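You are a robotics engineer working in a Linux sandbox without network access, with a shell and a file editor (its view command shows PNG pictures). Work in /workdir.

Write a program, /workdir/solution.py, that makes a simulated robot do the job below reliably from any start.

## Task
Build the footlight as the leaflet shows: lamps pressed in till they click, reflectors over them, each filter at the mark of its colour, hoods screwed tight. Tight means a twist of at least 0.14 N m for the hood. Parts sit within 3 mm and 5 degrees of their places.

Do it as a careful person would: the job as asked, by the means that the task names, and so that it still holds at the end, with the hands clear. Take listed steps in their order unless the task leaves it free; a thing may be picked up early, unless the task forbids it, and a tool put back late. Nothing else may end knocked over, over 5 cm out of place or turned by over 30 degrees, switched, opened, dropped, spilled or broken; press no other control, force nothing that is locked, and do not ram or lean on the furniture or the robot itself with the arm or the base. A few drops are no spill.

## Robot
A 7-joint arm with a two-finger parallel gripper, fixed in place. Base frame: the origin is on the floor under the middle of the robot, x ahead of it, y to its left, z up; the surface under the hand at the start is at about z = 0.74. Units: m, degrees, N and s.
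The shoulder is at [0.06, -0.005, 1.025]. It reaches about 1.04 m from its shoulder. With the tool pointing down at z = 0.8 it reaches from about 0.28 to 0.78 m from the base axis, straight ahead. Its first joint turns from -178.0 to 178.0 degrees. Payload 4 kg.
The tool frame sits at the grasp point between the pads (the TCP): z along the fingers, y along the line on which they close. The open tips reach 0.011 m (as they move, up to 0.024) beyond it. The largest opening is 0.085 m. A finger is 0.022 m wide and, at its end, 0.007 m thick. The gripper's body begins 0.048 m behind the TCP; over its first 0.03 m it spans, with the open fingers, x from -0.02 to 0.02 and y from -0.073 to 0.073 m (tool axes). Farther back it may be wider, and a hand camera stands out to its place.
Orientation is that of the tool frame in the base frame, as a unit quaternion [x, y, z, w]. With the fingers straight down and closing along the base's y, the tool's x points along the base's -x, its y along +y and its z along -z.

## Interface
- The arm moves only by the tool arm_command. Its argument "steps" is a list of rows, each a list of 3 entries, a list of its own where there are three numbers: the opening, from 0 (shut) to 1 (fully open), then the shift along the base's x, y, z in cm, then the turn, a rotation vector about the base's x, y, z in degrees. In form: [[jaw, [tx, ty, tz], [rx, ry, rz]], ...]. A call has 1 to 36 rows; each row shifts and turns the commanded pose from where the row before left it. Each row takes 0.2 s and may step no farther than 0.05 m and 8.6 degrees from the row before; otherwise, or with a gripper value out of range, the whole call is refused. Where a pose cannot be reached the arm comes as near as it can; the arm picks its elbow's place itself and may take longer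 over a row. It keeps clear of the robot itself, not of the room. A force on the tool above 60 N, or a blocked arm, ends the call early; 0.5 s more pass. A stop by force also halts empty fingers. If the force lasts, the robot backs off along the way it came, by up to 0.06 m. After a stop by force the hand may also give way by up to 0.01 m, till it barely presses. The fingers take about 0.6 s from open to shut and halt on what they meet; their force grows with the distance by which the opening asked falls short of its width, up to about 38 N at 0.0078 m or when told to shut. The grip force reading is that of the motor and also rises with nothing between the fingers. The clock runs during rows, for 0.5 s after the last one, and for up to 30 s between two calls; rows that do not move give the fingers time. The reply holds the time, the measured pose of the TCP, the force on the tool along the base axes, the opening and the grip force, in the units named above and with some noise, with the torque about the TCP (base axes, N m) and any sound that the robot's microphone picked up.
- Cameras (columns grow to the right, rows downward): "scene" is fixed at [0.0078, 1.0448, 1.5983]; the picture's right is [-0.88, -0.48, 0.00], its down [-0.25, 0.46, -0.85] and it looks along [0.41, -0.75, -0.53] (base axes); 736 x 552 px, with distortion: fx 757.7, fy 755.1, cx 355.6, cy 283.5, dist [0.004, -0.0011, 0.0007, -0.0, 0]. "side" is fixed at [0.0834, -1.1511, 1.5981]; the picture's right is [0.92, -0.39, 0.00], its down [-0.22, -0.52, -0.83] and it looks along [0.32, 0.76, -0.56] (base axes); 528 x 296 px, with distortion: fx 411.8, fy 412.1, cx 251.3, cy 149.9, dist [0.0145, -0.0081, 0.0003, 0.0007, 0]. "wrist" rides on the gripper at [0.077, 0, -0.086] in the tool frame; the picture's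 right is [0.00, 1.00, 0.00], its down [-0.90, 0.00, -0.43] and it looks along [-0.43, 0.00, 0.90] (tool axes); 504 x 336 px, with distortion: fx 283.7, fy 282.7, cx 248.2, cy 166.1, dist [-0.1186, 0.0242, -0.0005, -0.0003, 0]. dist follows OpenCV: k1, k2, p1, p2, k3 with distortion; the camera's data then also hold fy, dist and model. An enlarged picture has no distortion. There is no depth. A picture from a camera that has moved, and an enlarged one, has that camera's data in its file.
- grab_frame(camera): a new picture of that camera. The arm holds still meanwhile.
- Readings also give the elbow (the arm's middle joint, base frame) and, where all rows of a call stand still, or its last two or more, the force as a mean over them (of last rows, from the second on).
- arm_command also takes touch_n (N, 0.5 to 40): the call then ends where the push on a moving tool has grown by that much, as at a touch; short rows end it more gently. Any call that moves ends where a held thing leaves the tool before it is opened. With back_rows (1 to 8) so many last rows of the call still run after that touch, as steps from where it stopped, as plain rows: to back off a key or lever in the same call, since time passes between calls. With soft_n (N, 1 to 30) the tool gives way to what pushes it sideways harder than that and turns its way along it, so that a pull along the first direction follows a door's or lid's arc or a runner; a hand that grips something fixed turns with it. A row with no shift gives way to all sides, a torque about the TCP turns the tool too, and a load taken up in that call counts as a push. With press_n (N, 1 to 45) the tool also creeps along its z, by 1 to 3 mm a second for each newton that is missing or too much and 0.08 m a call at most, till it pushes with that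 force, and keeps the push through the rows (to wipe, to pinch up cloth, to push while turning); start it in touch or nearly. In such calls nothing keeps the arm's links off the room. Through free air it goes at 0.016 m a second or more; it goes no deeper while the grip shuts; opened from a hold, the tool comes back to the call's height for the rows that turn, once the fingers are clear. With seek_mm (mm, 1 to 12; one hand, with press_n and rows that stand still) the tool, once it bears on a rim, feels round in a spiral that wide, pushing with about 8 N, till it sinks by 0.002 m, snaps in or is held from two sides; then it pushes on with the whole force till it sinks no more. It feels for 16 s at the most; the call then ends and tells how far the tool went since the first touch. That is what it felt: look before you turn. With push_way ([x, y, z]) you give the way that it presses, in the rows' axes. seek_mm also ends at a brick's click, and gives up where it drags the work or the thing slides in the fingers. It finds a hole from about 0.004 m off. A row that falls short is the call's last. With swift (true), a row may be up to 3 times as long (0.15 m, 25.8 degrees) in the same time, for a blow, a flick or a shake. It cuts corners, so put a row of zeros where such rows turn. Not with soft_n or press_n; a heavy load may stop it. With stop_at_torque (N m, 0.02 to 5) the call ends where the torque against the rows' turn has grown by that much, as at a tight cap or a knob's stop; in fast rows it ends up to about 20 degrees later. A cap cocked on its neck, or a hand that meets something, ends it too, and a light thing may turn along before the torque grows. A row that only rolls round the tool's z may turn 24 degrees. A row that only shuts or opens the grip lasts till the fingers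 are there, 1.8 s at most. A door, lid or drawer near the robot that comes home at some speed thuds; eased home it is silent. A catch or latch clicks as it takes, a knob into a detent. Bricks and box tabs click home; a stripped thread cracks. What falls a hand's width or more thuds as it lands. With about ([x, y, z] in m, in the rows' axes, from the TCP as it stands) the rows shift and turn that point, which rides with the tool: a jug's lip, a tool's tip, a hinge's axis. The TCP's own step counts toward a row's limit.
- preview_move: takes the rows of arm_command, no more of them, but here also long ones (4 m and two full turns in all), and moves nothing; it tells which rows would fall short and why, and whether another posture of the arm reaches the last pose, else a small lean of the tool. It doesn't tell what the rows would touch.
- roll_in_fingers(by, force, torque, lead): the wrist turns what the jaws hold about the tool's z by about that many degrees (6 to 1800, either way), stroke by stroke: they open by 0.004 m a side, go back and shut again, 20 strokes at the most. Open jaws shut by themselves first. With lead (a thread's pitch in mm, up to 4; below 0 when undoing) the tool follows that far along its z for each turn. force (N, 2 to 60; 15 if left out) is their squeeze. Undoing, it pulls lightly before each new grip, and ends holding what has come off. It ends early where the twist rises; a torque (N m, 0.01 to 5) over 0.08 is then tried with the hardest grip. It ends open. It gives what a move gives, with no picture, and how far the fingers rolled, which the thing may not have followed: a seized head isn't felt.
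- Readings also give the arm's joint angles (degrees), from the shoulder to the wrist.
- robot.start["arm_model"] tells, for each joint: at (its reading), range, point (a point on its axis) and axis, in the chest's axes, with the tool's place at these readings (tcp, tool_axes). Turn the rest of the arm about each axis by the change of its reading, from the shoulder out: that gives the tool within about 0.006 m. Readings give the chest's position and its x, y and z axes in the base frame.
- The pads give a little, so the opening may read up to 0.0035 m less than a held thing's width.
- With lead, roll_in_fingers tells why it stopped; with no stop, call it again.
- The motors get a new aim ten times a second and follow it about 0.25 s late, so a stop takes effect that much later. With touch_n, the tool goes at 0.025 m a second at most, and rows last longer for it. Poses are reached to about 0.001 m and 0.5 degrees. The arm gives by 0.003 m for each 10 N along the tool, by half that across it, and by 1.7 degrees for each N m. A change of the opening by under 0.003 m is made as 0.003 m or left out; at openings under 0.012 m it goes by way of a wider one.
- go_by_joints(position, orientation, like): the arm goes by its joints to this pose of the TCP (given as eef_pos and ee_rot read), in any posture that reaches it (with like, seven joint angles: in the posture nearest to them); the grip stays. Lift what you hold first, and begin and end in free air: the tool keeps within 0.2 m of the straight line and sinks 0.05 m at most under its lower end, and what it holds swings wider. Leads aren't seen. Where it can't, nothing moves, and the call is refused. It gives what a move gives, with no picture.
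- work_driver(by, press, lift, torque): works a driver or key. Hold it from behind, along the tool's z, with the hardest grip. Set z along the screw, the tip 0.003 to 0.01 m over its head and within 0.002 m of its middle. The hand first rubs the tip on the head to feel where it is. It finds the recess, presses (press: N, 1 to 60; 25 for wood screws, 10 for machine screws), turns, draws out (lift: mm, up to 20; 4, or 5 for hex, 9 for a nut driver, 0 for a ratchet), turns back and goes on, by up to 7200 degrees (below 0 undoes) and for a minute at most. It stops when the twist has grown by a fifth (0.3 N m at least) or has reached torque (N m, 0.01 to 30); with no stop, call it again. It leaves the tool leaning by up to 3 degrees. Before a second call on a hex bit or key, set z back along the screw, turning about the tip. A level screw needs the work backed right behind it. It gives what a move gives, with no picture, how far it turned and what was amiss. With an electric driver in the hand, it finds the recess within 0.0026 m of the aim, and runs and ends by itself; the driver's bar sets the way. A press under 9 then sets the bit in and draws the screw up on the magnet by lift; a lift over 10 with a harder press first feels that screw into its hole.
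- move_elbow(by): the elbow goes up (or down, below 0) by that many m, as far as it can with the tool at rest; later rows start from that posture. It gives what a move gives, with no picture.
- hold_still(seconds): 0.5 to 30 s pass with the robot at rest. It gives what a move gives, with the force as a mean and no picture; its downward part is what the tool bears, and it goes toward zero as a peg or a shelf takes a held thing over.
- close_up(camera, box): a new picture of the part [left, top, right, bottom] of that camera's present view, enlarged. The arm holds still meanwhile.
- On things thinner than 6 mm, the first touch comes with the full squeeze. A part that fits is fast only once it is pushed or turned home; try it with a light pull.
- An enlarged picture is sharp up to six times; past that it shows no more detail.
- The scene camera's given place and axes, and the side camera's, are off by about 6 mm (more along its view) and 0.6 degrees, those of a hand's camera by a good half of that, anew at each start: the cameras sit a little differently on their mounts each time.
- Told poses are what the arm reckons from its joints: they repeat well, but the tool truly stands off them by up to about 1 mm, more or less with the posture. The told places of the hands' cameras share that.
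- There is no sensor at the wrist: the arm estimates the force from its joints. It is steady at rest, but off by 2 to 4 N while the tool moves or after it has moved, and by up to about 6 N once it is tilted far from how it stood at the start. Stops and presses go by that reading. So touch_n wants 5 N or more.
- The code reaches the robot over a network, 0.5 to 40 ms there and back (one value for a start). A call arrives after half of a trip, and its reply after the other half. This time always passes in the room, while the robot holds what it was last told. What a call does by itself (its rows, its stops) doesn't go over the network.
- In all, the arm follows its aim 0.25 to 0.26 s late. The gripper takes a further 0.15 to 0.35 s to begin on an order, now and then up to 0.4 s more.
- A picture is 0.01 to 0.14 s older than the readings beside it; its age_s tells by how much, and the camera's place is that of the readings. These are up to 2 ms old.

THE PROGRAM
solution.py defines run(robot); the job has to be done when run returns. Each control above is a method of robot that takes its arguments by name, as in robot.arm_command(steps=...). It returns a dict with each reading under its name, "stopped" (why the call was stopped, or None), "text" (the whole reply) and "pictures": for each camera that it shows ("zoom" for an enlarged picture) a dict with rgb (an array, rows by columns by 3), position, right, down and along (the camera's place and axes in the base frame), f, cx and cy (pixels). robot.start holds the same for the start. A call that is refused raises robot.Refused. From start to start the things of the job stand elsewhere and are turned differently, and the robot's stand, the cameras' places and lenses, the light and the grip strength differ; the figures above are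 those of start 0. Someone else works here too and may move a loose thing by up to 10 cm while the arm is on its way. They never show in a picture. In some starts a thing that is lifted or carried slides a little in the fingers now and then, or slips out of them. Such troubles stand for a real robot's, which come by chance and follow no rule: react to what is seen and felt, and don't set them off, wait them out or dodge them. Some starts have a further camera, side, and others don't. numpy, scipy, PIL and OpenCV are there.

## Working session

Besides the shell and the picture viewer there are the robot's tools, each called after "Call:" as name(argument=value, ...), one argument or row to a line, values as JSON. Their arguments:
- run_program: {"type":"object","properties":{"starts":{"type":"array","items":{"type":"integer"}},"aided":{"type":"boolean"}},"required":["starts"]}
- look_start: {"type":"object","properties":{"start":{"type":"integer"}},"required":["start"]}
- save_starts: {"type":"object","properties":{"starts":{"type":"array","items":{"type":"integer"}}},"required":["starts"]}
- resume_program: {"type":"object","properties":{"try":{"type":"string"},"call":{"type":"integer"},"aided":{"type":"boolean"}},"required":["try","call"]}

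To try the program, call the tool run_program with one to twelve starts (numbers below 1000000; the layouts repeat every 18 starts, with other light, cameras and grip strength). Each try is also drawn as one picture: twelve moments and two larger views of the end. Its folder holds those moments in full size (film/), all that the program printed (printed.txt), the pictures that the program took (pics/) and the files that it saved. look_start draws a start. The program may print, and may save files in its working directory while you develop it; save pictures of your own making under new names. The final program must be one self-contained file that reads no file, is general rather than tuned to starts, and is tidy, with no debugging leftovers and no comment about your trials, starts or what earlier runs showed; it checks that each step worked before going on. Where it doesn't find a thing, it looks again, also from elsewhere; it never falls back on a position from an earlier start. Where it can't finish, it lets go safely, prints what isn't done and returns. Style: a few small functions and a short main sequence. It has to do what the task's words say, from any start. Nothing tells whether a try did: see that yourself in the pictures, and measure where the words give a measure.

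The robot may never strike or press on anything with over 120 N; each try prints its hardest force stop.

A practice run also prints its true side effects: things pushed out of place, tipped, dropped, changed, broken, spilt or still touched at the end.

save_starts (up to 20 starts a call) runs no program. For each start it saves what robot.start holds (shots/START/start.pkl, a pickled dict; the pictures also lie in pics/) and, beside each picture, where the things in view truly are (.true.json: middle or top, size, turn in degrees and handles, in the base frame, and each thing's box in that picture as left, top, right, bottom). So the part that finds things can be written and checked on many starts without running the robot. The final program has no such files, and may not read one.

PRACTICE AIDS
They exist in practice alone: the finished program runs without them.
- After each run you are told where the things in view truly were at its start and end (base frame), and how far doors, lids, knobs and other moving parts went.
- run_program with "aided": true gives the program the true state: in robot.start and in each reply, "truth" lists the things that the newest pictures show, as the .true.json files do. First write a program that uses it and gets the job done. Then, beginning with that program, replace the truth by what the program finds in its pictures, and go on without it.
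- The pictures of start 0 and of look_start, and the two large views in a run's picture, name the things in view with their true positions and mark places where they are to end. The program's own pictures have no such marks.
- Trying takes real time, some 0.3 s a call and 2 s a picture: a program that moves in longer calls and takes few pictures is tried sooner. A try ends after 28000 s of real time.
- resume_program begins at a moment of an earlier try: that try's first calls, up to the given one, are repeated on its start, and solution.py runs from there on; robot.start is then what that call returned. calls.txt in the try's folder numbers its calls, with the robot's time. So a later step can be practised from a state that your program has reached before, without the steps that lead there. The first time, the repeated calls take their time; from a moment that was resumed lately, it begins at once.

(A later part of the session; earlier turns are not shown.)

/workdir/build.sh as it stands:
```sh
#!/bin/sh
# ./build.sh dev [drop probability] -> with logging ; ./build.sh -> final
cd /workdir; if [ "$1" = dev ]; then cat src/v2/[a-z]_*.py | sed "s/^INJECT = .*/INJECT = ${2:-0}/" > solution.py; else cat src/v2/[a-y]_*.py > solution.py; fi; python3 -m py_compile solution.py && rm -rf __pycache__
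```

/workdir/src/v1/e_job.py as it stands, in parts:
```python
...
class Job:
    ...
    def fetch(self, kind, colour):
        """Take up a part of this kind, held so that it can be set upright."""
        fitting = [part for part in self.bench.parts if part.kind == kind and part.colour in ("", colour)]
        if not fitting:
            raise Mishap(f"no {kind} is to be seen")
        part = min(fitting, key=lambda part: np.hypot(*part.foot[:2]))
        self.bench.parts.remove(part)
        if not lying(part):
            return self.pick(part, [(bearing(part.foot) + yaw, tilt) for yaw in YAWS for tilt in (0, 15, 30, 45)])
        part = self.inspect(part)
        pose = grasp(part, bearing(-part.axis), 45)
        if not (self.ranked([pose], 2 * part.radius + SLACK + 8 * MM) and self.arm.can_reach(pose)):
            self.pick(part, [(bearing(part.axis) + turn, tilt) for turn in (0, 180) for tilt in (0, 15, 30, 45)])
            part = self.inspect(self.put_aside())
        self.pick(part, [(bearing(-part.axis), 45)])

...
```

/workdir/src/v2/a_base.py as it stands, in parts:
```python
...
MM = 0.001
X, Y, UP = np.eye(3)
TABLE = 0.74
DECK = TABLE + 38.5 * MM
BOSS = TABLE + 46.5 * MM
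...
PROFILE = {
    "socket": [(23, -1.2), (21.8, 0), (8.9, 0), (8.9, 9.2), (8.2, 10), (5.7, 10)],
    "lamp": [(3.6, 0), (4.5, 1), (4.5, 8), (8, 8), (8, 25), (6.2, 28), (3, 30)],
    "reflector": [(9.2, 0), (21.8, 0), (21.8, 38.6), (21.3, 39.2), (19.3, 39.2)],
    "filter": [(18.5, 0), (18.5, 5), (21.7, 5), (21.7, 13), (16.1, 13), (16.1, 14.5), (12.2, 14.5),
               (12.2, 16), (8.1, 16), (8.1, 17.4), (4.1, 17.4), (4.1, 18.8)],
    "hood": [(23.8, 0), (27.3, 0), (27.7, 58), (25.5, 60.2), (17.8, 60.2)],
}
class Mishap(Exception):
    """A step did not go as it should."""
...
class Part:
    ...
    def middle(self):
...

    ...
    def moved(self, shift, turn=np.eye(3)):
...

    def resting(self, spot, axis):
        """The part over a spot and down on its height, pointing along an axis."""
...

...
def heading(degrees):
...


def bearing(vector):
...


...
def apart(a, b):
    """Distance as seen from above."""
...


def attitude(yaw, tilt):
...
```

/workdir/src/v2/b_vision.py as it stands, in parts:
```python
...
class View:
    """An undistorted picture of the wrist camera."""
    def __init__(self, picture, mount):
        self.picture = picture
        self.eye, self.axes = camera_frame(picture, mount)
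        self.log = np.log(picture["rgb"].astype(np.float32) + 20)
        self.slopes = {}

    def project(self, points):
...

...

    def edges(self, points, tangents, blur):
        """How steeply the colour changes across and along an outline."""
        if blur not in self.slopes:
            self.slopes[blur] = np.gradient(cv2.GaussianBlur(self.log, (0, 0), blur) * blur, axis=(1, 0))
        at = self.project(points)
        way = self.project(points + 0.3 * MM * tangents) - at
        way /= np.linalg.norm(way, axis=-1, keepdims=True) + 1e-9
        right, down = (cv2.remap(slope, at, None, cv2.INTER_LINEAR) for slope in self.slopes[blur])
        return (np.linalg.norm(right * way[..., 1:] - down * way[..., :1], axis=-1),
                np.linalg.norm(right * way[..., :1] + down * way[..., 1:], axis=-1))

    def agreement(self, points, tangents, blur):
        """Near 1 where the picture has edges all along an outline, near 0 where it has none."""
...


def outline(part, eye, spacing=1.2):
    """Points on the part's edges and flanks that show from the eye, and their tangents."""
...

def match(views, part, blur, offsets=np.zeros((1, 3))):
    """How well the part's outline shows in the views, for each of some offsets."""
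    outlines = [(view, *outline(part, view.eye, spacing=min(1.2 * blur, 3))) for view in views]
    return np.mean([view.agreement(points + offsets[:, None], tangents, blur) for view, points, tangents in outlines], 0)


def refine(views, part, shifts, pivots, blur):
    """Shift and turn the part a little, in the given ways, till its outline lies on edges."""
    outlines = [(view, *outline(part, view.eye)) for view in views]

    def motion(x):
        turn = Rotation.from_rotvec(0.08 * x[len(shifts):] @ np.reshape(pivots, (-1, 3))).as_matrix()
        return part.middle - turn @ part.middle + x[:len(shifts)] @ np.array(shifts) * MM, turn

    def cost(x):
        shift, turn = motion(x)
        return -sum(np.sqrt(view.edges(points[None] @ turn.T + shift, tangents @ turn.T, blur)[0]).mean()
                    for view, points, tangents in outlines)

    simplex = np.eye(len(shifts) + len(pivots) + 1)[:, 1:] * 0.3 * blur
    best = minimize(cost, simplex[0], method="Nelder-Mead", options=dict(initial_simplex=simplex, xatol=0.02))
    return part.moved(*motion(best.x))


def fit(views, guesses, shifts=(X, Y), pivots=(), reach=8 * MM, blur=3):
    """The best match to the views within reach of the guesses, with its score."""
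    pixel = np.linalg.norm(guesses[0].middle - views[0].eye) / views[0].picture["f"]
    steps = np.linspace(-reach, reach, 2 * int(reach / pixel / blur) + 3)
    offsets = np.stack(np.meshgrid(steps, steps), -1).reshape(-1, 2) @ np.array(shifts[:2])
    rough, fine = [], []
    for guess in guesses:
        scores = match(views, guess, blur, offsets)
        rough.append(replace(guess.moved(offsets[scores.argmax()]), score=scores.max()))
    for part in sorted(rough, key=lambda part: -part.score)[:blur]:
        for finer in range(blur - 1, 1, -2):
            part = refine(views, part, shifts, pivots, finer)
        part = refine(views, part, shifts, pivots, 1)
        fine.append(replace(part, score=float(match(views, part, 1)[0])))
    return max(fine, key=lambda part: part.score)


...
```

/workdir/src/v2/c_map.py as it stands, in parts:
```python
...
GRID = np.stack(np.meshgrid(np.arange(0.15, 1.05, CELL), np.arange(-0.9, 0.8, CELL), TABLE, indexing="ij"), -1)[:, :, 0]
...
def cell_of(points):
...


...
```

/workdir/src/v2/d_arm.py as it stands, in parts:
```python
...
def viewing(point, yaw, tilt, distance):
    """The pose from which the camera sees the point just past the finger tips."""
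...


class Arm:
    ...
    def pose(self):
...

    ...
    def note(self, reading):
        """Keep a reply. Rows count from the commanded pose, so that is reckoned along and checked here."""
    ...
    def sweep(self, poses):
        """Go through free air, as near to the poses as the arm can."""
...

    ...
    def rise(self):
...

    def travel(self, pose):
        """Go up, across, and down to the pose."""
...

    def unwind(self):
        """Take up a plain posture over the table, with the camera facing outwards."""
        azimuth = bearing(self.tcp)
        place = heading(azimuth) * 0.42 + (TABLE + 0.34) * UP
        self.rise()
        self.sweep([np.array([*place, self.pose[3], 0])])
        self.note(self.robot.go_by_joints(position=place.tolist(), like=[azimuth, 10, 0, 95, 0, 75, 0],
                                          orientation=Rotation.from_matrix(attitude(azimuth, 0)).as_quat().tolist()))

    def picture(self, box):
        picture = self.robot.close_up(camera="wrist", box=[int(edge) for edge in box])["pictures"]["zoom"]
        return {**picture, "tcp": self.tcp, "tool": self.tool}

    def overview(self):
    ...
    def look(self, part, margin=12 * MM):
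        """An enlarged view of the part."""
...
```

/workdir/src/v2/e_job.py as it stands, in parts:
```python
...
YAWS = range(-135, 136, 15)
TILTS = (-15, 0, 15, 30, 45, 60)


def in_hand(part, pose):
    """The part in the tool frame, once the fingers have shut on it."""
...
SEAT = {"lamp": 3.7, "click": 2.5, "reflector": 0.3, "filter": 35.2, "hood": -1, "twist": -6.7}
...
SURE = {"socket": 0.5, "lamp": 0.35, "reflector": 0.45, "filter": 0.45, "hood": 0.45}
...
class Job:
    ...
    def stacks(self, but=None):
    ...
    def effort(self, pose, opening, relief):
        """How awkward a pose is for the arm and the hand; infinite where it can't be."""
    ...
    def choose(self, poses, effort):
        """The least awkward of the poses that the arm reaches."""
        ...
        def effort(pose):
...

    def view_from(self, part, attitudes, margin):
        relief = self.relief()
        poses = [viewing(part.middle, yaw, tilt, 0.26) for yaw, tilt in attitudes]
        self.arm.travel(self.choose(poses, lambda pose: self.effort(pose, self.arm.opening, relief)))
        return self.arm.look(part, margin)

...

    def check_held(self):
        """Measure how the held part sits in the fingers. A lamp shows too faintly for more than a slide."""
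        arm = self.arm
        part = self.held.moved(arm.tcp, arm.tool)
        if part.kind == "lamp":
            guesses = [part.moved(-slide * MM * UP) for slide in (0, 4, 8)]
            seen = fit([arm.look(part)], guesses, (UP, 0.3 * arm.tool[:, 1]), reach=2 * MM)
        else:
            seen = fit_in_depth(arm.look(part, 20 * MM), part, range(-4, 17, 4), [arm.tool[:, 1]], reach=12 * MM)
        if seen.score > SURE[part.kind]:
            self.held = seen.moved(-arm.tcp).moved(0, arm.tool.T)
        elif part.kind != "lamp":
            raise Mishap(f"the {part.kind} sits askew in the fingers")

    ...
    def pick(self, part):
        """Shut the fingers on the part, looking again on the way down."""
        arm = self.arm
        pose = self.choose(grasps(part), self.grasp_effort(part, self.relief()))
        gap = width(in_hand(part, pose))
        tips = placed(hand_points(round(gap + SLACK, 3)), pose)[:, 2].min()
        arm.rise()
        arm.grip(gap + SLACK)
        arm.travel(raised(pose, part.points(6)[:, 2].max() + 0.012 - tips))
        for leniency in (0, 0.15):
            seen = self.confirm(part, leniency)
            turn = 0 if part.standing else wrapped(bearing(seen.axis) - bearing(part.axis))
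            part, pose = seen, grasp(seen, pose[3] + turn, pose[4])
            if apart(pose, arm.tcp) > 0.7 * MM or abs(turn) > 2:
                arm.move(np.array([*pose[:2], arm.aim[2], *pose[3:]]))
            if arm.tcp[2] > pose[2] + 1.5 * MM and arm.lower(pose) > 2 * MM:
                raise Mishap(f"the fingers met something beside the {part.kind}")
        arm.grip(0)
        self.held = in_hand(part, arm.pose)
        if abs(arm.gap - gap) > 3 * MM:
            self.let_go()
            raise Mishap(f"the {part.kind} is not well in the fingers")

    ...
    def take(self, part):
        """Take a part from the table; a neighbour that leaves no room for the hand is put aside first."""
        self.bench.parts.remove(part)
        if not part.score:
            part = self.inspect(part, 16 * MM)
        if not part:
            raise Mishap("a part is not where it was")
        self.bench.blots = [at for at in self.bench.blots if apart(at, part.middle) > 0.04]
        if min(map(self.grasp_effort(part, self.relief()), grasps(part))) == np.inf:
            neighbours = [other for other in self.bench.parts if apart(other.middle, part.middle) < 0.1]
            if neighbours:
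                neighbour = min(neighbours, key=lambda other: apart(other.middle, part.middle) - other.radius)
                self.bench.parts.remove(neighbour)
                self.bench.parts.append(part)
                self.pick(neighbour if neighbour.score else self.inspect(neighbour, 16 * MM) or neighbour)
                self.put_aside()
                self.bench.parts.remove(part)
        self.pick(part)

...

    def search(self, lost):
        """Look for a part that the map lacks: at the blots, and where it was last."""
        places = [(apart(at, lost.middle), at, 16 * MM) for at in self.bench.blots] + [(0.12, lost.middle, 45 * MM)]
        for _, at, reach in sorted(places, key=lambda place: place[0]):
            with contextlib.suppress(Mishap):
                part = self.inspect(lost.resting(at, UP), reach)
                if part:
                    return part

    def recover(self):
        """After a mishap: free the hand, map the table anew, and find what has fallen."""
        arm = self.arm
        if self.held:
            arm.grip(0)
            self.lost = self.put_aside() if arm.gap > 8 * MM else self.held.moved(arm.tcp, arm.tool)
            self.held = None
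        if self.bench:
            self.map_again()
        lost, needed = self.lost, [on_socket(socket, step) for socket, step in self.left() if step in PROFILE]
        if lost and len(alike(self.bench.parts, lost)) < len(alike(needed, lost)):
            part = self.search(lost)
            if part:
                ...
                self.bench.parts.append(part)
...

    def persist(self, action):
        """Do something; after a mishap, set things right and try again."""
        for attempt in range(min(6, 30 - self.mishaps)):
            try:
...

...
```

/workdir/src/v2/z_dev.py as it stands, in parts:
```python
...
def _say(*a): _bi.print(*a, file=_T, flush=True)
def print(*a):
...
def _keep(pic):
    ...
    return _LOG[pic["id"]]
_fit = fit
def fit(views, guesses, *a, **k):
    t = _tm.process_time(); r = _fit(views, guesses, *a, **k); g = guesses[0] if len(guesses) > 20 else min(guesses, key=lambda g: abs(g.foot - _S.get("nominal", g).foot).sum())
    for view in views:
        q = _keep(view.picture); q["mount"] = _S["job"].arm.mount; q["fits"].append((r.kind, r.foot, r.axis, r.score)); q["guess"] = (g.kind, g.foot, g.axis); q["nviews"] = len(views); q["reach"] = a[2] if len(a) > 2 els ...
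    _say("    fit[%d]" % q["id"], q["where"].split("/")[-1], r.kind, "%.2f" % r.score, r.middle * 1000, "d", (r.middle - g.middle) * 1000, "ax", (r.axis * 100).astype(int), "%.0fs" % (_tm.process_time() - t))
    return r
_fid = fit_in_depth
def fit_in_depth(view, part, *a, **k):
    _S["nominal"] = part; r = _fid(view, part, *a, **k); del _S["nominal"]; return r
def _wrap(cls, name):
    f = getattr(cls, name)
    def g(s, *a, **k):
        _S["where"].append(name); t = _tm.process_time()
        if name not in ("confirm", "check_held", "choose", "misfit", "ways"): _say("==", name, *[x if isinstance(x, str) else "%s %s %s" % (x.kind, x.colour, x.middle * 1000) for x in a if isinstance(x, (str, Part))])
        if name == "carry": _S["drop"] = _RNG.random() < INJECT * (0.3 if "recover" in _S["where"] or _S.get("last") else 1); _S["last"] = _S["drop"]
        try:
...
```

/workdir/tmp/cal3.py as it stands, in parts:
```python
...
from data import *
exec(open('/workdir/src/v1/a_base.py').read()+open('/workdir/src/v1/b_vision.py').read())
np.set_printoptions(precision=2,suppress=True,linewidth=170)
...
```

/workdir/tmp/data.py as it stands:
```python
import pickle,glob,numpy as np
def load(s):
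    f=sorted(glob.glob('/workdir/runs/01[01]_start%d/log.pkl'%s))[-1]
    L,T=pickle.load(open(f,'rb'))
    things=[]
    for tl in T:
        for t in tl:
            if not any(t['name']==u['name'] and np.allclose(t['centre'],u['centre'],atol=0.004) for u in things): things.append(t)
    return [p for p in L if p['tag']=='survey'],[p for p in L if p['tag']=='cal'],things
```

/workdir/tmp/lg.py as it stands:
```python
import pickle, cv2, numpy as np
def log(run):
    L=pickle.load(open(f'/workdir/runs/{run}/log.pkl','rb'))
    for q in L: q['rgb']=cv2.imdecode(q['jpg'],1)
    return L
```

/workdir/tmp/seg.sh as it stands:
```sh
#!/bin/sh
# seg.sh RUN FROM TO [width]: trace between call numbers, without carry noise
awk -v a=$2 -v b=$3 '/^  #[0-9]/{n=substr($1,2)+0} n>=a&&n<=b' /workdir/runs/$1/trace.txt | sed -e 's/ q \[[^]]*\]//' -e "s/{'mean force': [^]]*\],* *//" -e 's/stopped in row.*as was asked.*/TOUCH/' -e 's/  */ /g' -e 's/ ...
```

View /workdir/tmp/o.png

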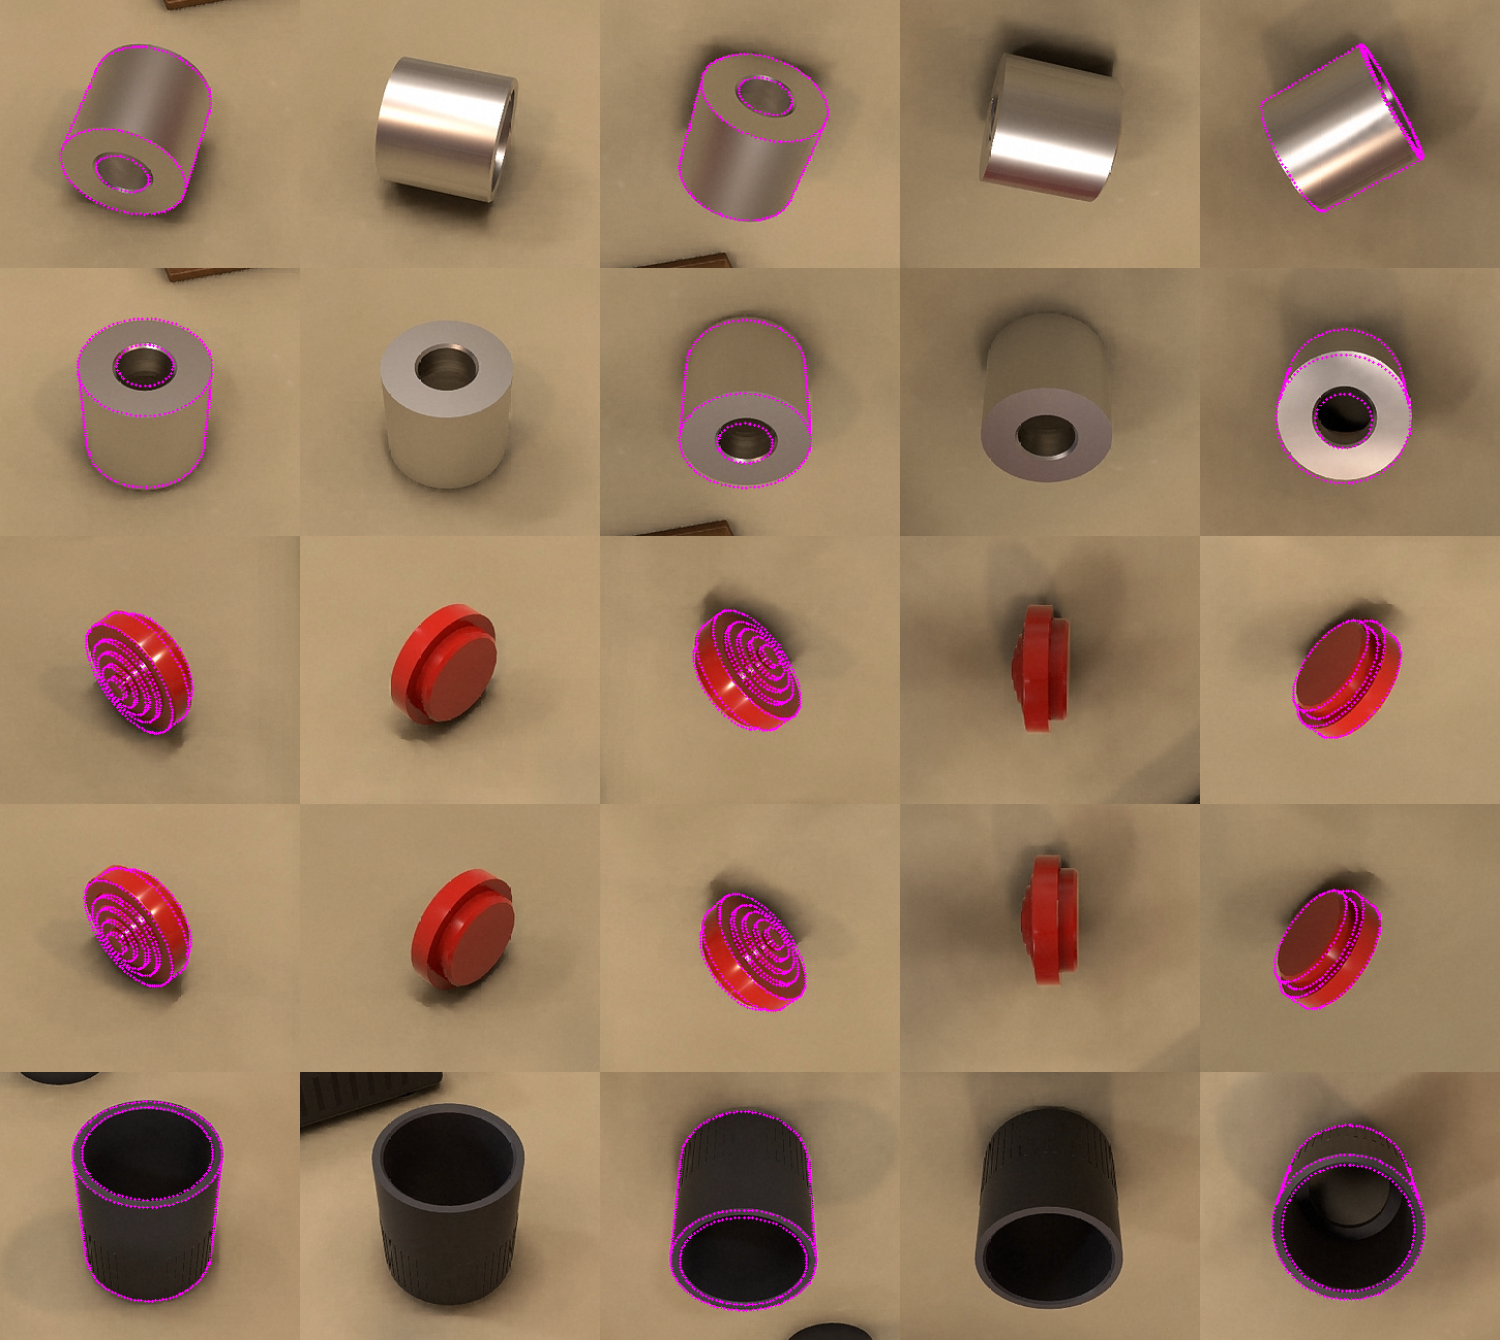

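```bash
cd /workdir/tmp; cat > sets.py <<'EOF'
from env import *
from lg import log
def sets(runs=('021_start38','021_start44','021_start46','021_start47'),kinds=PROFILE):
    for run in runs:
        G={}
        for q in log(run):
            if 'att' in q and q['fits'][-1][0] in kinds: G.setdefault(tuple(q['fits'][-1][1]),[]).append(q)
        for Q in G.values(): yield run,Part(*Q[0]['fits'][-1][:3]),Q
EOF
cat > s11.py <<'EOF'
from sets import *
kind=sys.argv[1]
S=[[p,[View(q,q['mount']) for q in Q]] for r,p,Q in sets(kinds=[kind])]
if kind=='filter':
    for r in ('020_start38','020_start44'):
        L=log(r)
        for a,b,xy in ([(141,142,(.675,-.007))] if r[-2:]=='38' else [(132,133,(.661,-.275)),(165,166,(.659,-.157))]):
            V=[View(L[i],L[i]['mount']) for i in (a,b)]; S.append([fit(V,[Part('filter',np.array([*xy,TABLE]))]),V])
def refit():
    for s in S: s[0]=refine(s[1],refine(s[1],s[0],(X,Y,UP),[] if s[0].standing else [UP],2),(X,Y,UP),[] if s[0].standing else [UP],1)
def total(): return np.mean([match(V,p,1)[0] for p,V in S])
print(len(S),total()); refit(); print(total())
groups=eval(sys.argv[2])
for it in range(2):
    for g,col in groups:
        base=[list(v) for v in PROFILE[kind]]; res=[]
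        for d in np.arange(-1.8,1.9,0.3) if it==0 else np.arange(-0.45,0.5,0.15):
            new=[list(v) for v in base]
            for i in g: new[i][col]=round(new[i][col]+d,2)
            PROFILE[kind]=[tuple(v) for v in new]; res.append((total(),PROFILE[kind]))
        PROFILE[kind]=max(res)[1]
    refit(); print('%.3f'%total(),[(float(a),float(b)) for a,b in PROFILE[kind]],flush=True)
print([(round(float(p.axis[2])),round(float(match(V,p,1)[0]),2),round(float(p.bottom-TABLE)*1000,1)) for p,V in S])
EOF
(python3 s11.py filter "[((0,1),0),((1,2),1),((2,3),0),((3,4),1),((4,5),0),((5,6),1),((6,7),0),((7,8),1),((8,9),0),((9,10),1),((10,11),0),((11,),1)]" > f.txt &  python3 s11.py reflector "[((0,),0),((1,),0),((2,),0),((2,),1),((3,),0),((4,),0)]" > r.txt;  python3 s11.py hood "[((0,),0),((1,),0),((2,),0),((2,),1),((3,),0),((4,),0)]" > h.txt; wait); cat f.txt r.txt h.txt
```

```text
10 0.6375816
0.6531799
0.674 [(17.9, 0.0), (17.9, 5.0), (21.7, 5.0), (21.7, 13.3), (16.1, 13.3), (16.1, 14.5), (12.2, 14.5), (12.2, 15.7), (8.1, 15.7), (8.1, 17.7), (3.5, 17.7), (3.5, 18.2)]
0.679 [(17.75, 0.0), (17.75, 5.3), (21.7, 5.3), (21.7, 13.3), (16.1, 13.3), (16.1, 14.5), (12.2, 14.5), (12.2, 15.7), (8.1, 15.7), (8.1, 17.7), (3.35, 17.7), (3.35, 18.35)]
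[(0, 0.64, 0.5), (0, 0.62, 0.5), (0, 0.63, 0.6), (0, 0.61, -0.0), (0, 0.62, -0.2), (0, 0.58, -0.2), (0, 0.61, -0.3), (1, 0.8, 0.5), (1, 0.87, 0.3), (1, 0.82, 0.7)]
14 0.6337756
0.71493435
0.737 [(10.7, 0.0), (21.8, 0.0), (21.8, 38.9), (19.5, 39.2), (19.3, 39.2)]
0.747 [(10.85, 0.0), (21.8, 0.0), (21.8, 39.05), (19.2, 39.2), (19.15, 39.2)]
[(0, 0.74, 0.3), (-1, 0.82, 0.6), (0, 0.71, -0.2), (1, 0.79, 0.3), (0, 0.73, 0.1), (0, 0.74, 0.5), (0, 0.72, -0.0), (-1, 0.81, 0.8), (0, 0.73, 0.2), (1, 0.8, 0.6), (0, 0.68, -0.1), (-1, 0.79, 0.5), (0, 0.64, -1.0), (1, 0.76, 0.2)]
14 0.84995013
0.8701375
0.873 [(23.8, 0.0), (27.6, 0.0), (27.7, 58.0), (25.2, 60.2), (17.8, 60.2)]
0.874 [(23.65, 0.0), (27.6, 0.0), (27.85, 58.0), (25.35, 60.2), (17.95, 60.2)]
[(0, 0.86, 0.2), (-1, 0.92, 0.3), (0, 0.84, 0.2), (1, 0.91, 0.7), (0, 0.82, 0.3), (-1, 0.95, 0.4), (0, 0.81, 0.3), (1, 0.92, 0.9), (0, 0.85, 0.0), (-1, 0.97, 0.1), (0, 0.89, -0.1), (1, 0.95, 0.3), (0, 0.84, -0.0), (0, 0.7, 0.0)]
```

```bash
cd /workdir; sed -i 's/"reflector": \[(9.2, 0)/"reflector": [(10.7, 0)/; s/"filter": \[(18.5, 0), (18.5, 5)/"filter": [(17.8, 0), (17.8, 5)/; s/"hood": \[(23.8, 0), (27.3, 0)/"hood": [(23.7, 0), (27.5, 0)/' src/v2/a_base.py; cd tmp; cat > s12.py <<'EOF'
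from sets import *
rng=np.random.default_rng(0)
def cls(p,t):
    a=np.degrees(np.arccos(np.clip(p.axis@t.axis,-1,1)))
    return a
def n(V,p): return np.mean([len(outline(p,v.eye)[0]) for v in V])
def cases(kind):
    for r,t,Q in sets(kinds=[kind]):
        A={q['att']:q for q in Q}
        for pair in [((-45,58),(45,58)),((135,-25),(45,-25)),((135,-25),(-135,-25))][:3]:
            if all(a in A for a in pair): yield r,t,[View(A[a],A[a]['mount']) for a in pair],pair[1]
    if kind=='filter':
        for r in ('020_start38','020_start44'):
            L=log(r)
            for a,b,xy in ([(141,142,(.675,-.007))] if r[-2:]=='38' else [(132,133,(.661,-.275)),(165,166,(.659,-.157))]):
                yield r,Part('filter',np.array([*xy,TABLE])),[View(L[i],L[i]['mount']) for i in (a,b)],'45'
if __name__=='__main__':
  for kind in sys.argv[1:]:
    out=[]
    for r,t,V,pair in cases(kind):
        spot=t.middle*(1-UP)+TABLE*UP+[*rng.uniform(-8*MM,8*MM,2),0]; res=[]
        for name,axes,piv in [('up',[UP],[]),('inv',[-UP],[]),('lie',list(map(heading,range(0,360,10))),[UP])]:
            p=fit(V,[t.resting(spot,a) for a in axes],(X,Y),piv,16*MM,blur=5); res.append(p)
        res.append(fit(V,[t.resting(res[2].middle*(1-UP)+TABLE*UP,-res[2].axis)],(X,Y),[UP],3*MM))
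        ok=[cls(p,t)<12 and apart(p.middle,t.middle)<3*MM for p in res]
        m=[]
        for al in (0,0.5,1):
            sc=np.array([p.score*n(V,p)**al for p in res])
            m.append(max([s for s,o in zip(sc,ok) if o] or [0])/max(s for s,o in zip(sc,ok) if not o))
        out.append('%d%s%s:%.2f/%.2f/%.2f'%(round(t.axis[2]),'' if pair[1]==58 else '~','!' if ok[3] else '',*m))
    print(kind,' '.join(out),flush=True)
EOF
(timeout 560 python3 s12.py filter lamp > f.txt & timeout 560 python3 s12.py reflector hood > r.txt; wait); cat f.txt r.txt
```

```text
filter 0:1.36/1.36/1.36 0~:1.39/1.39/1.39 0:1.28/1.28/1.28 0~:1.65/1.65/1.65 0:1.58/1.58/1.59 0~!:1.43/1.95/2.66 0~:1.60/1.60/1.60 0!:1.47/1.47/1.48 0~!:1.22/1.63/2.16 0~!:1.33/1.36/1.39 0:1.73/1.42/1.17 0~:1.28/1.37/1.47 0~:1.79/1.51/1.27 0:1.54/1.44/1.35 0~!:0.98/1.21/1.49 0~:1.48/1.38/1.29 0:2.05/1.84/1.65 0~!:1.26/1.48/1.74 0~:2.14/1.76/1.43 1~:1.11/1.39/1.74 1~:1.12/1.40/1.75 1~:1.13/1.41/1.76
lamp 0:2.04/2.02/1.99 0~:2.37/2.49/2.62 0~:2.29/2.29/2.28 0:2.20/2.15/2.11 0~:2.17/2.29/2.43 0~:2.04/2.08/2.10 0:1.97/2.05/2.13 0~:2.13/2.08/2.03 0~:2.00/2.10/2.21 0:2.01/1.96/1.91 0~:2.22/2.31/2.39 0~:2.22/2.18/2.13 0:1.81/1.83/1.85 0~:1.85/1.84/1.83
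reflector 0:1.12/1.08/1.05 0~:1.20/1.08/0.98 0~:1.26/1.22/1.19 -1:1.53/1.27/1.06 -1~:1.47/1.22/1.02 -1~:1.51/1.26/1.05 0:0.97/1.00/1.03 0~:1.25/1.12/1.01 0~:1.05/1.08/1.11 1:1.36/1.55/1.78 1~:1.83/2.29/2.64 1~:1.73/2.11/2.43 0:1.23/1.24/1.26 0~:1.35/1.37/1.39 0:1.28/1.30/1.32 0~:1.33/1.35/1.38 0:1.25/1.22/1.18 0~:1.26/1.14/1.02 0~:1.27/1.24/1.20 -1:1.44/1.20/1.01 -1~:1.59/1.33/1.11 -1~:1.61/1.34/1.12 0:1.08/1.12/1.15 0~:1.04/1.15/1.27 0~:1.14/1.17/1.20 1:1.23/1.55/1.95 1~:1.69/2.04/2.40 1~:1.67/1.91/2.19 0:1.27/1.23/1.19 0~:1.10/1.21/1.34 0~:1.23/1.19/1.16 -1:1.62/1.35/1.12 -1~:1.47/1.22/1.01 -1~:1.56/1.29/1.07 0:1.32/1.33/1.35 0~:1.18/1.30/1.44 0~:1.12/1.14/1.15 1:1.52/1.74/1.99 1~:2.00/2.47/2.85 1~:1.66/1.89/2.16
hood 0:1.36/1.33/1.30 0~:1.38/1.35/1.33 0~:1.36/1.33/1.30 -1:1.60/1.47/1.35 -1~:1.57/1.44/1.32 -1~:1.58/1.45/1.33 0:1.41/1.47/1.53 0~:1.19/1.21/1.24 0~:1.24/1.29/1.35 1:0.98/1.07/1.16 1~:1.53/1.67/1.81 1~:1.49/1.62/1.76 0:1.18/1.13/1.09 0~:1.24/1.21/1.18 0~:1.20/1.15/1.10 -1:1.62/1.49/1.36 -1~:1.56/1.43/1.32 -1~:1.43/1.32/1.21 0:1.19/1.14/1.10 0~:1.39/1.36/1.33 0~:1.18/1.13/1.08 1:1.18/1.29/1.40 1~:1.59/1.73/1.88 1~:1.18/1.28/1.39 0:1.20/1.15/1.10 0~:1.42/1.46/1.49 0~:1.23/1.17/1.12 -1:1.54/1.41/1.29 -1~:1.52/1.39/1.28 -1~:1.49/1.36/1.25 0:1.41/1.47/1.53 0~:1.20/1.15/1.11 0~:1.40/1.46/1.53 1:1.46/1.59/1.74 1~:1.48/1.61/1.76 1~:1.57/1.71/1.87 0:1.56/1.62/1.70 0~:1.43/1.50/1.56 0:1.42/1.45/1.49 0~:1.16/1.19/1.21
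```

```bash
cd /workdir/tmp; cat > s13.py <<'EOF'
from env import *
from lg import log
import glob
Q=[q for r in sorted(glob.glob('/workdir/runs/019*')+glob.glob('/workdir/runs/02[01]*')) for q in log(r.split('/')[-1]) if q['where'].endswith('inspect') and q['fits'] and q['fits'][0][0]=='lamp' and q['nviews']==1 and q['reach']<0.02]
print(len(Q)); R=[]
for q in Q:
    V=[View(q,q['mount'])]; g=Part(*q['guess']); G=[g.resting(g.middle*(1-UP)+TABLE*UP,heading(a)) for a in range(0,360,10)]
    row=[]
    for blur in (3,2):
        t=time.time(); p=fit(V,G,pivots=[UP],reach=16*MM,blur=blur); row+=[p.score]
    p2=fit(V,[p.moved(p.axis*d*MM) for d in (-6,0,6)],pivots=[UP],reach=2*MM)
    R.append(row+[p2.score,time.time()-t,q['f']])
R=np.array(R); print(R[np.argsort(R[:,0])[:14]].round(2)); print(R.mean(0))
EOF
python3 s13.py
```

```text
61
[[   0.02    0.02    0.03    2.25  999.  ]
 [   0.03    0.02    0.12    2.26  999.  ]
 [   0.13    0.13    0.1     2.34 1012.2 ]
 [   0.27    0.54    0.54    2.24 1019.5 ]
 [   0.27    0.52    0.52    2.25 1032.2 ]
 [   0.27    0.48    0.49    2.42 1020.5 ]
 [   0.29    0.52    0.52    2.52 1020.5 ]
 [   0.3     0.54    0.54    2.34 1032.2 ]
 [   0.3     0.54    0.54    2.37 1032.2 ]
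 [   0.44    0.44    0.44    2.39 1020.5 ]
 [   0.49    0.49    0.49    2.38 1000.  ]
 [   0.49    0.49    0.49    2.26 1032.2 ]
 [   0.5     0.5     0.5     2.26 1032.2 ]
 [   0.5     0.5     0.5     2.28 1044.1 ]]
[   0.52     0.542    0.545    2.35  1017.933]
```

```bash
cd /workdir; grep "^  #" runs/021_start47/trace.txt | tail -5 | sed -e 's/F \[[^]]*\]//' | cut -c1-260; echo; for r in runs/021*; do grep -B1 " go_b " $r/trace.txt | grep -o "t[0-9]* \[.*q \[[^]]*\]" | sed -e 's/F \[[^]]*\]//; s/ gap [0-9.]*//' | paste - - | awk '{print}' | sed -n '2,5p' | cut -c1-170; done; cat runs/021*/trace.txt | grep -c " go_b "
```

```text
  #420 arm_ 13  t594 [ 372.  -460.1  792.4]  gap 55.7 q [-33, 47, 3, 112, -83, -36, 28]  
  #421 arm_ 5 {'touch_n': 6} t596 [ 371.9 -460.9  773.2]  gap 55.7 q [-33, 50, 3, 112, -80, -36, 23]  
  #422 arm_ 1  t597 [ 371.9 -460.6  772. ]  gap 65.5 q [-33, 50, 3, 112, -81, -36, 24]  {'mean force': [-0.52, 0.81, 1.55]}
  #423 arm_ 4  t599 [ 371.7 -460.6  919.6]  gap 65.5 q [-35, 31, 0, 109, -107, -40, 58]  
  #424 arm_ 6  t601 [ 263.6 -327.4 1079.8]  gap 65.5 q [-99, 16, -54, 88, -166, -81, 126]  

t347 [ 416.   -67.5 1080.3]  q [51, 17, 82, 94, 162, -84, -68]	t361 [ 414.9  -68.  1080. ]  q [-7, 6, 4, 92, 0, 80, 2]
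t455 [ 415.9  -55.3 1079.4]  q [-20, 7, -13, 92, 1, 80, -91]	t460 [ 416.2  -55.6 1079.6]  q [-12, 7, -3, 92, 0, 80, 0]
t197 [ 382.5  172.2 1079.9]  q [4, 9, -27, 91, 4, 80, -85]	t202 [ 383.1  171.9 1079.5]  q [28, 7, 0, 92, 0, 80, -3]
t340 [ 420.4   -3.5 1080.5]  q [33, 7, 39, 93, -4, 80, -68]	t345 [ 420.3   -4.3 1079.5]  q [0, 7, 1, 92, 0, 80, 0]
t233 [ 418.8  -29.  1080.4]  q [-59, 40, -101, 91, 39, 96, 12]	t238 [ 419.1  -28.6 1079.6]  q [-6, 7, -1, 92, 0, 80, 0]
t402 [ 413.6  -78.7 1079.9]  q [-69, 25, -82, 91, 24, 85, 18]	t406 [ 413.3  -78.1 1079.8]  q [-14, 7, -2, 92, 0, 80, 2]
t170 [ 412.8   77.3 1080.8]  q [70, 43, 113, 94, -40, 102, -9]	t176 [ 413.    77.9 1079.6]  q [14, 7, 2, 92, 0, 80, -1]
t422 [ 391.9 -150.8 1081.2]  q [97, -13, 110, 93, 12, 81, 52]	t428 [ 392.  -150.7 1080.9]  q [-20, 7, 4, 92, 0, 80, 4]
t461 [ 419.4  -27.  1080.1]  q [34, 7, 45, 94, -5, 80, -129]	t468 [ 419.4  -26.5 1080.4]  q [-3, 7, 0, 92, 0, 80, 0]
13
```

```bash
cd /workdir && cat > tmp/ed.py <<'EOF'
class F:
    def __init__(s,name): s.p='/workdir/src/v2/'+name; s.s=open(s.p).read()
    def rep(s,a,b):
        assert s.s.count(a)==1,(s.s.count(a),a); s.s=s.s.replace(a,b); open(s.p,'w').write(s.s)
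    def between(s,a,b,new):
        i=s.s.index(a); j=s.s.index(b,i) if b else len(s.s); s.s=s.s[:i]+new+s.s[j:]; open(s.p,'w').write(s.s)
EOF
cd tmp; python3 - <<'EOF'
from ed import F
f=F('b_vision.py')
f.rep('''        self.slopes = {}
''','''        self.unexplained = np.full(self.log.shape[:2], np.inf)
        self.slopes = {}
''')
f.rep('''    def edges(self, points, tangents, blur):''','''    def discount(self, parts):
        """Take no notice of the edges of these parts."""
        marks = np.ones(self.log.shape[:2], np.uint8)
        for part in parts:
            for at in self.project(outline(part, self.eye, spacing=0.6)[0]):
                cv2.circle(marks, tuple(at.round().astype(int).tolist()), 0, 0)
        self.unexplained, self.slopes = cv2.distanceTransform(marks, cv2.DIST_L2, 3), {}

    def edges(self, points, tangents, blur):''')
f.rep('''            self.slopes[blur] = np.gradient(cv2.GaussianBlur(self.log, (0, 0), blur) * blur, axis=(1, 0))
''','''            slopes = np.gradient(cv2.GaussianBlur(self.log, (0, 0), blur) * blur, axis=(1, 0))
            self.slopes[blur] = [slope * (self.unexplained > 2 + blur)[..., None] for slope in slopes]
''')
f.between('def match(','def refine(','''def match(views, part, blur, offsets=np.zeros((1, 3))):
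    """The part at the offset where its outline shows best, and the weight of that evidence."""
    outlines = [(view, *outline(part, view.eye, spacing=min(1.2 * blur, 3))) for view in views]
    scores = np.mean([view.agreement(points + offsets[:, None], tangents, blur) for view, points, tangents in outlines], 0)
    weight = scores.max() * np.sqrt(sum(len(points) for _, points, _ in outlines))
    return replace(part.moved(offsets[scores.argmax()]), score=float(scores.max())), weight


''')
f.between('    rough, fine = [], []','def fit_in_depth','''    rough, fine = [match(views, guess, blur, offsets) for guess in guesses], []
    for part, _ in sorted(rough, key=lambda entry: -entry[1])[:4]:
        for finer in (*range(blur - 1, 1, -2), 1):
            part = refine(views, part, shifts, pivots, finer)
        fine.append(match(views, part, 1))
    return max(fine, key=lambda entry: entry[1])[0]


def fit_at_rest(views, part, levels, reach):
    """How the part stands or lies on one of some levels; it leans only if that fits clearly better."""
    spot, blur = part.middle * (1 - UP), 2 if part.kind == "lamp" else 4
    axes = [UP, -UP, *map(heading, range(0, 360, 10))]
    seen = fit(views, [part.resting(spot + level * UP, axis) for level in levels for axis in axes], (X, Y), [UP], reach, blur)
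    reversed_ = seen.resting(np.array([*seen.middle[:2], seen.bottom]), -seen.axis)
    seen = fit(views, [seen, reversed_], pivots=[UP], reach=3 * MM)
    if len(views) > 1:
        leaning = fit(views, [seen], (X, Y, UP), (X, Y, UP), 3 * MM, blur=5)
        return leaning if leaning.score > seen.score + 0.08 else seen
    return seen


''')
f=F('d_arm.py')
f.between("    def unwind(self):","    def picture(",'''    def unwind(self):
        """Take up a plain posture over the table, with the camera facing outwards."""
        self.rise()
        azimuth = bearing(self.tcp)
        for radius, yaw, tilt in [(0.42, self.pose[3], 0), (0.55, azimuth, 60), (0.45, azimuth, 30)]:
            place = heading(azimuth) * radius + (TABLE + 0.36) * UP
            self.sweep([np.array([*place, yaw, tilt])])
            turn = Rotation.from_matrix(attitude(azimuth, tilt)).as_quat()
            with contextlib.suppress(self.robot.Refused):
                return self.note(self.robot.go_by_joints(position=place.tolist(), orientation=turn.tolist(),
                                                         like=[azimuth, 10, 0, 95, 0, 75 - tilt, 0]))

''')
f=F('e_job.py')
f.between("    def view_from(","    def check_held(",'''    def view_from(self, part, attitudes, reach):
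        """A view of the part and its surroundings, from the best of some (yaw, tilt) off the way out to it."""
        relief = self.relief()
        poses = [viewing(part.middle, bearing(part.middle) + yaw, tilt, 0.26) for yaw, tilt in attitudes]
        self.arm.travel(self.choose(poses, lambda pose: self.effort(pose, self.arm.opening, relief)))
        view = self.arm.look(part, reach + 0.015)
        view.discount([other for other in self.stacks() if apart(other.middle, part.middle) < 0.15])
        return view

    def inspect(self, part, reach=16 * MM):
        """Find how a part rests near where it is thought to be; None if it isn't there."""
        housing = abs(self.bench.fixed[apart(GRID, part.middle) < reach] - DECK) < MM
        levels = [TABLE] * int(not housing.all()) + [DECK, BOSS + SEAT[part.kind] * MM] * int(housing.any())
        part = part.resting(np.array([*part.middle[:2], np.mean(levels)]), X)
        if part.kind == "lamp" and not housing.any():
            seen = fit_at_rest([self.view_from(part, [(0, 0), (0, 20), (0, 40)], reach)], part, levels, reach)
            if seen.score > SURE["lamp"] + 0.1:
                return seen
        views = [self.view_from(part, [(side * yaw, tilt) for yaw, tilt in SLANTS], reach) for side in (-1, 1)]
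        seen = fit_at_rest(views, part, levels, reach)
        return seen if seen.score > SURE[part.kind] else None

    def confirm(self, part, least):
        """The part as it is seen now; it has to be about where it was."""
        seen = fit([self.arm.look(part)], [part], pivots=[] if part.standing else [UP], reach=6 * MM)
        if seen.score < least:
            raise Mishap(f"the {part.kind} is not where it was")
        return seen

''')
f.rep('''TILTS = (-15, 0, 15, 30, 45, 60)
''','''TILTS = (-15, 0, 15, 30, 45, 60)
# The (yaw, tilt) of slanting views.
SLANTS = [(45, -25), (60, -25), (-135, -25), (45, 58), (30, 58), (20, 65)]
''')
f.rep('''        for leniency in (0, 0.15):
            seen = self.confirm(part, leniency)''','''        for least in (0.33, 0.2):
            seen = self.confirm(part, least)''')
f.rep("part = self.inspect(part, 16 * MM)","part = self.inspect(part)")
f.rep("self.inspect(neighbour, 16 * MM)","self.inspect(neighbour)")
f.between("    def search(self, lost):","    def recover(",'''    def search(self, lost):
        """Look for a part that the map lacks: at the blots, where it was last, and on the housing."""
        def nearest(places):
            return sorted(places, key=lambda at: apart(at, lost.middle))[:4]

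        places = [(at, 16 * MM) for at in nearest(self.bench.blots) if self.bench.inland[cell_of(at)] > 0.01]
        places += [(at, 45 * MM) for at in (lost.middle, *nearest(socket.foot for socket in self.done))]
        for at, reach in places:
            with contextlib.suppress(Mishap):
                part = self.inspect(lost.resting(at, UP), reach)
                if part:
                    return part

''')
f.rep("range(min(6, 30 - self.mishaps))","range(min(8, 40 - self.mishaps))")
f=F('z_dev.py')
f.between("_fit = fit\n","_fid = fit_in_depth",'''_fit = fit
def _logfit(views, g, r, t, reach=None):
    for view in views:
        q = _keep(view.picture); q["mount"] = _S["job"].arm.mount; q["fits"].append((r.kind, r.foot, r.axis, r.score)); q["guess"] = (g.kind, g.foot, g.axis); q["nviews"] = len(views); q["reach"] = reach
    _say("    fit[%d]" % q["id"], q["where"].split("/")[-1], r.kind, "%.2f" % r.score, r.middle * 1000, "d", (r.middle - g.middle) * 1000, "ax", (r.axis * 100).astype(int), "%.0fs" % (_tm.process_time() - t))
    return q
def fit(views, guesses, *a, **k):
    t = _tm.process_time(); r = _fit(views, guesses, *a, **k)
    if not _S.get("quiet"): _logfit(views, _S.get("nominal", guesses[0]), r, t)
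    return r
_far = fit_at_rest
def fit_at_rest(views, part, levels, reach, *a):
    t = _tm.process_time(); _S["quiet"] = 1; r = _far(views, part, levels, reach, *a); _S["quiet"] = 0
    q = _logfit(views, part, r, t, reach); q["levels"] = levels; q["stacks"] = [(p.kind, p.foot) for p in _S["job"].stacks()]
    return r
''')
EOF
cat > s14.py <<'EOF'
from s12 import *
for kind in sys.argv[1:]:
    out=[]; t0=time.time()
    for r,t,V,pair in list(cases(kind))[::2]:
        p=fit_at_rest(V,t.moved(np.array([*rng.uniform(-8*MM,8*MM,2),0])),[TABLE],16*MM)
        out.append('%d:%.2f/%.0f/%.1f'%(round(t.axis[2]),p.score,cls(p,t),np.linalg.norm(p.middle-t.middle)*1000))
    print(kind,'%.1fs'%((time.time()-t0)/len(out)),' '.join(out),flush=True)
EOF
(timeout 560 python3 s14.py filter hood > f.txt & timeout 560 python3 s14.py reflector lamp > r.txt; wait); cat f.txt r.txt
```

```text
filter 2.1s 0:0.76/3/1.3 0:0.74/3/1.2 0:0.75/3/2.0 0:0.74/3/2.0 0:0.62/1/0.6 0:0.66/0/0.1 0:0.64/1/0.2 0:0.58/3/0.7 0:0.66/1/1.3 0:0.74/4/1.3 1:0.87/0/0.9
hood 1.8s 0:0.86/0/0.5 0:0.90/0/0.2 -1:0.97/0/1.3 0:0.88/0/0.4 0:0.87/0/0.9 1:0.93/0/0.5 0:0.84/0/0.5 0:0.79/0/1.0 -1:0.96/0/0.7 0:0.84/1/1.1 0:0.82/0/1.2 1:0.93/0/1.8 0:0.87/0/0.7 0:0.88/0/0.7 -1:0.97/0/0.5 0:0.90/0/0.4 0:0.88/0/0.4 1:0.94/0/0.2 0:0.81/0/0.4 0:0.74/1/1.2
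reflector 1.7s 0:0.76/1/1.7 0:0.77/0/0.4 -1:0.82/0/2.5 0:0.64/0/0.4 0:0.64/0/0.4 1:0.63/0/1.4 0:0.73/0/0.3 0:0.69/0/0.7 0:0.73/0/0.3 0:0.77/0/0.3 -1:0.77/0/2.2 0:0.70/0/0.8 0:0.73/1/0.8 1:0.72/0/1.7 0:0.68/0/0.3 0:0.76/0/0.7 -1:0.81/0/2.8 0:0.63/0/0.5 0:0.64/0/1.3 1:0.76/0/0.5
lamp 3.4s 0:0.41/1/1.1 0:0.50/0/0.3 0:0.48/1/0.5 0:0.63/0/0.1 0:0.61/0/0.2 0:0.58/0/0.2 0:0.55/0/0.1
```

```bash
cd /workdir && ./build.sh dev 0.3
```

```text
(no output)
```

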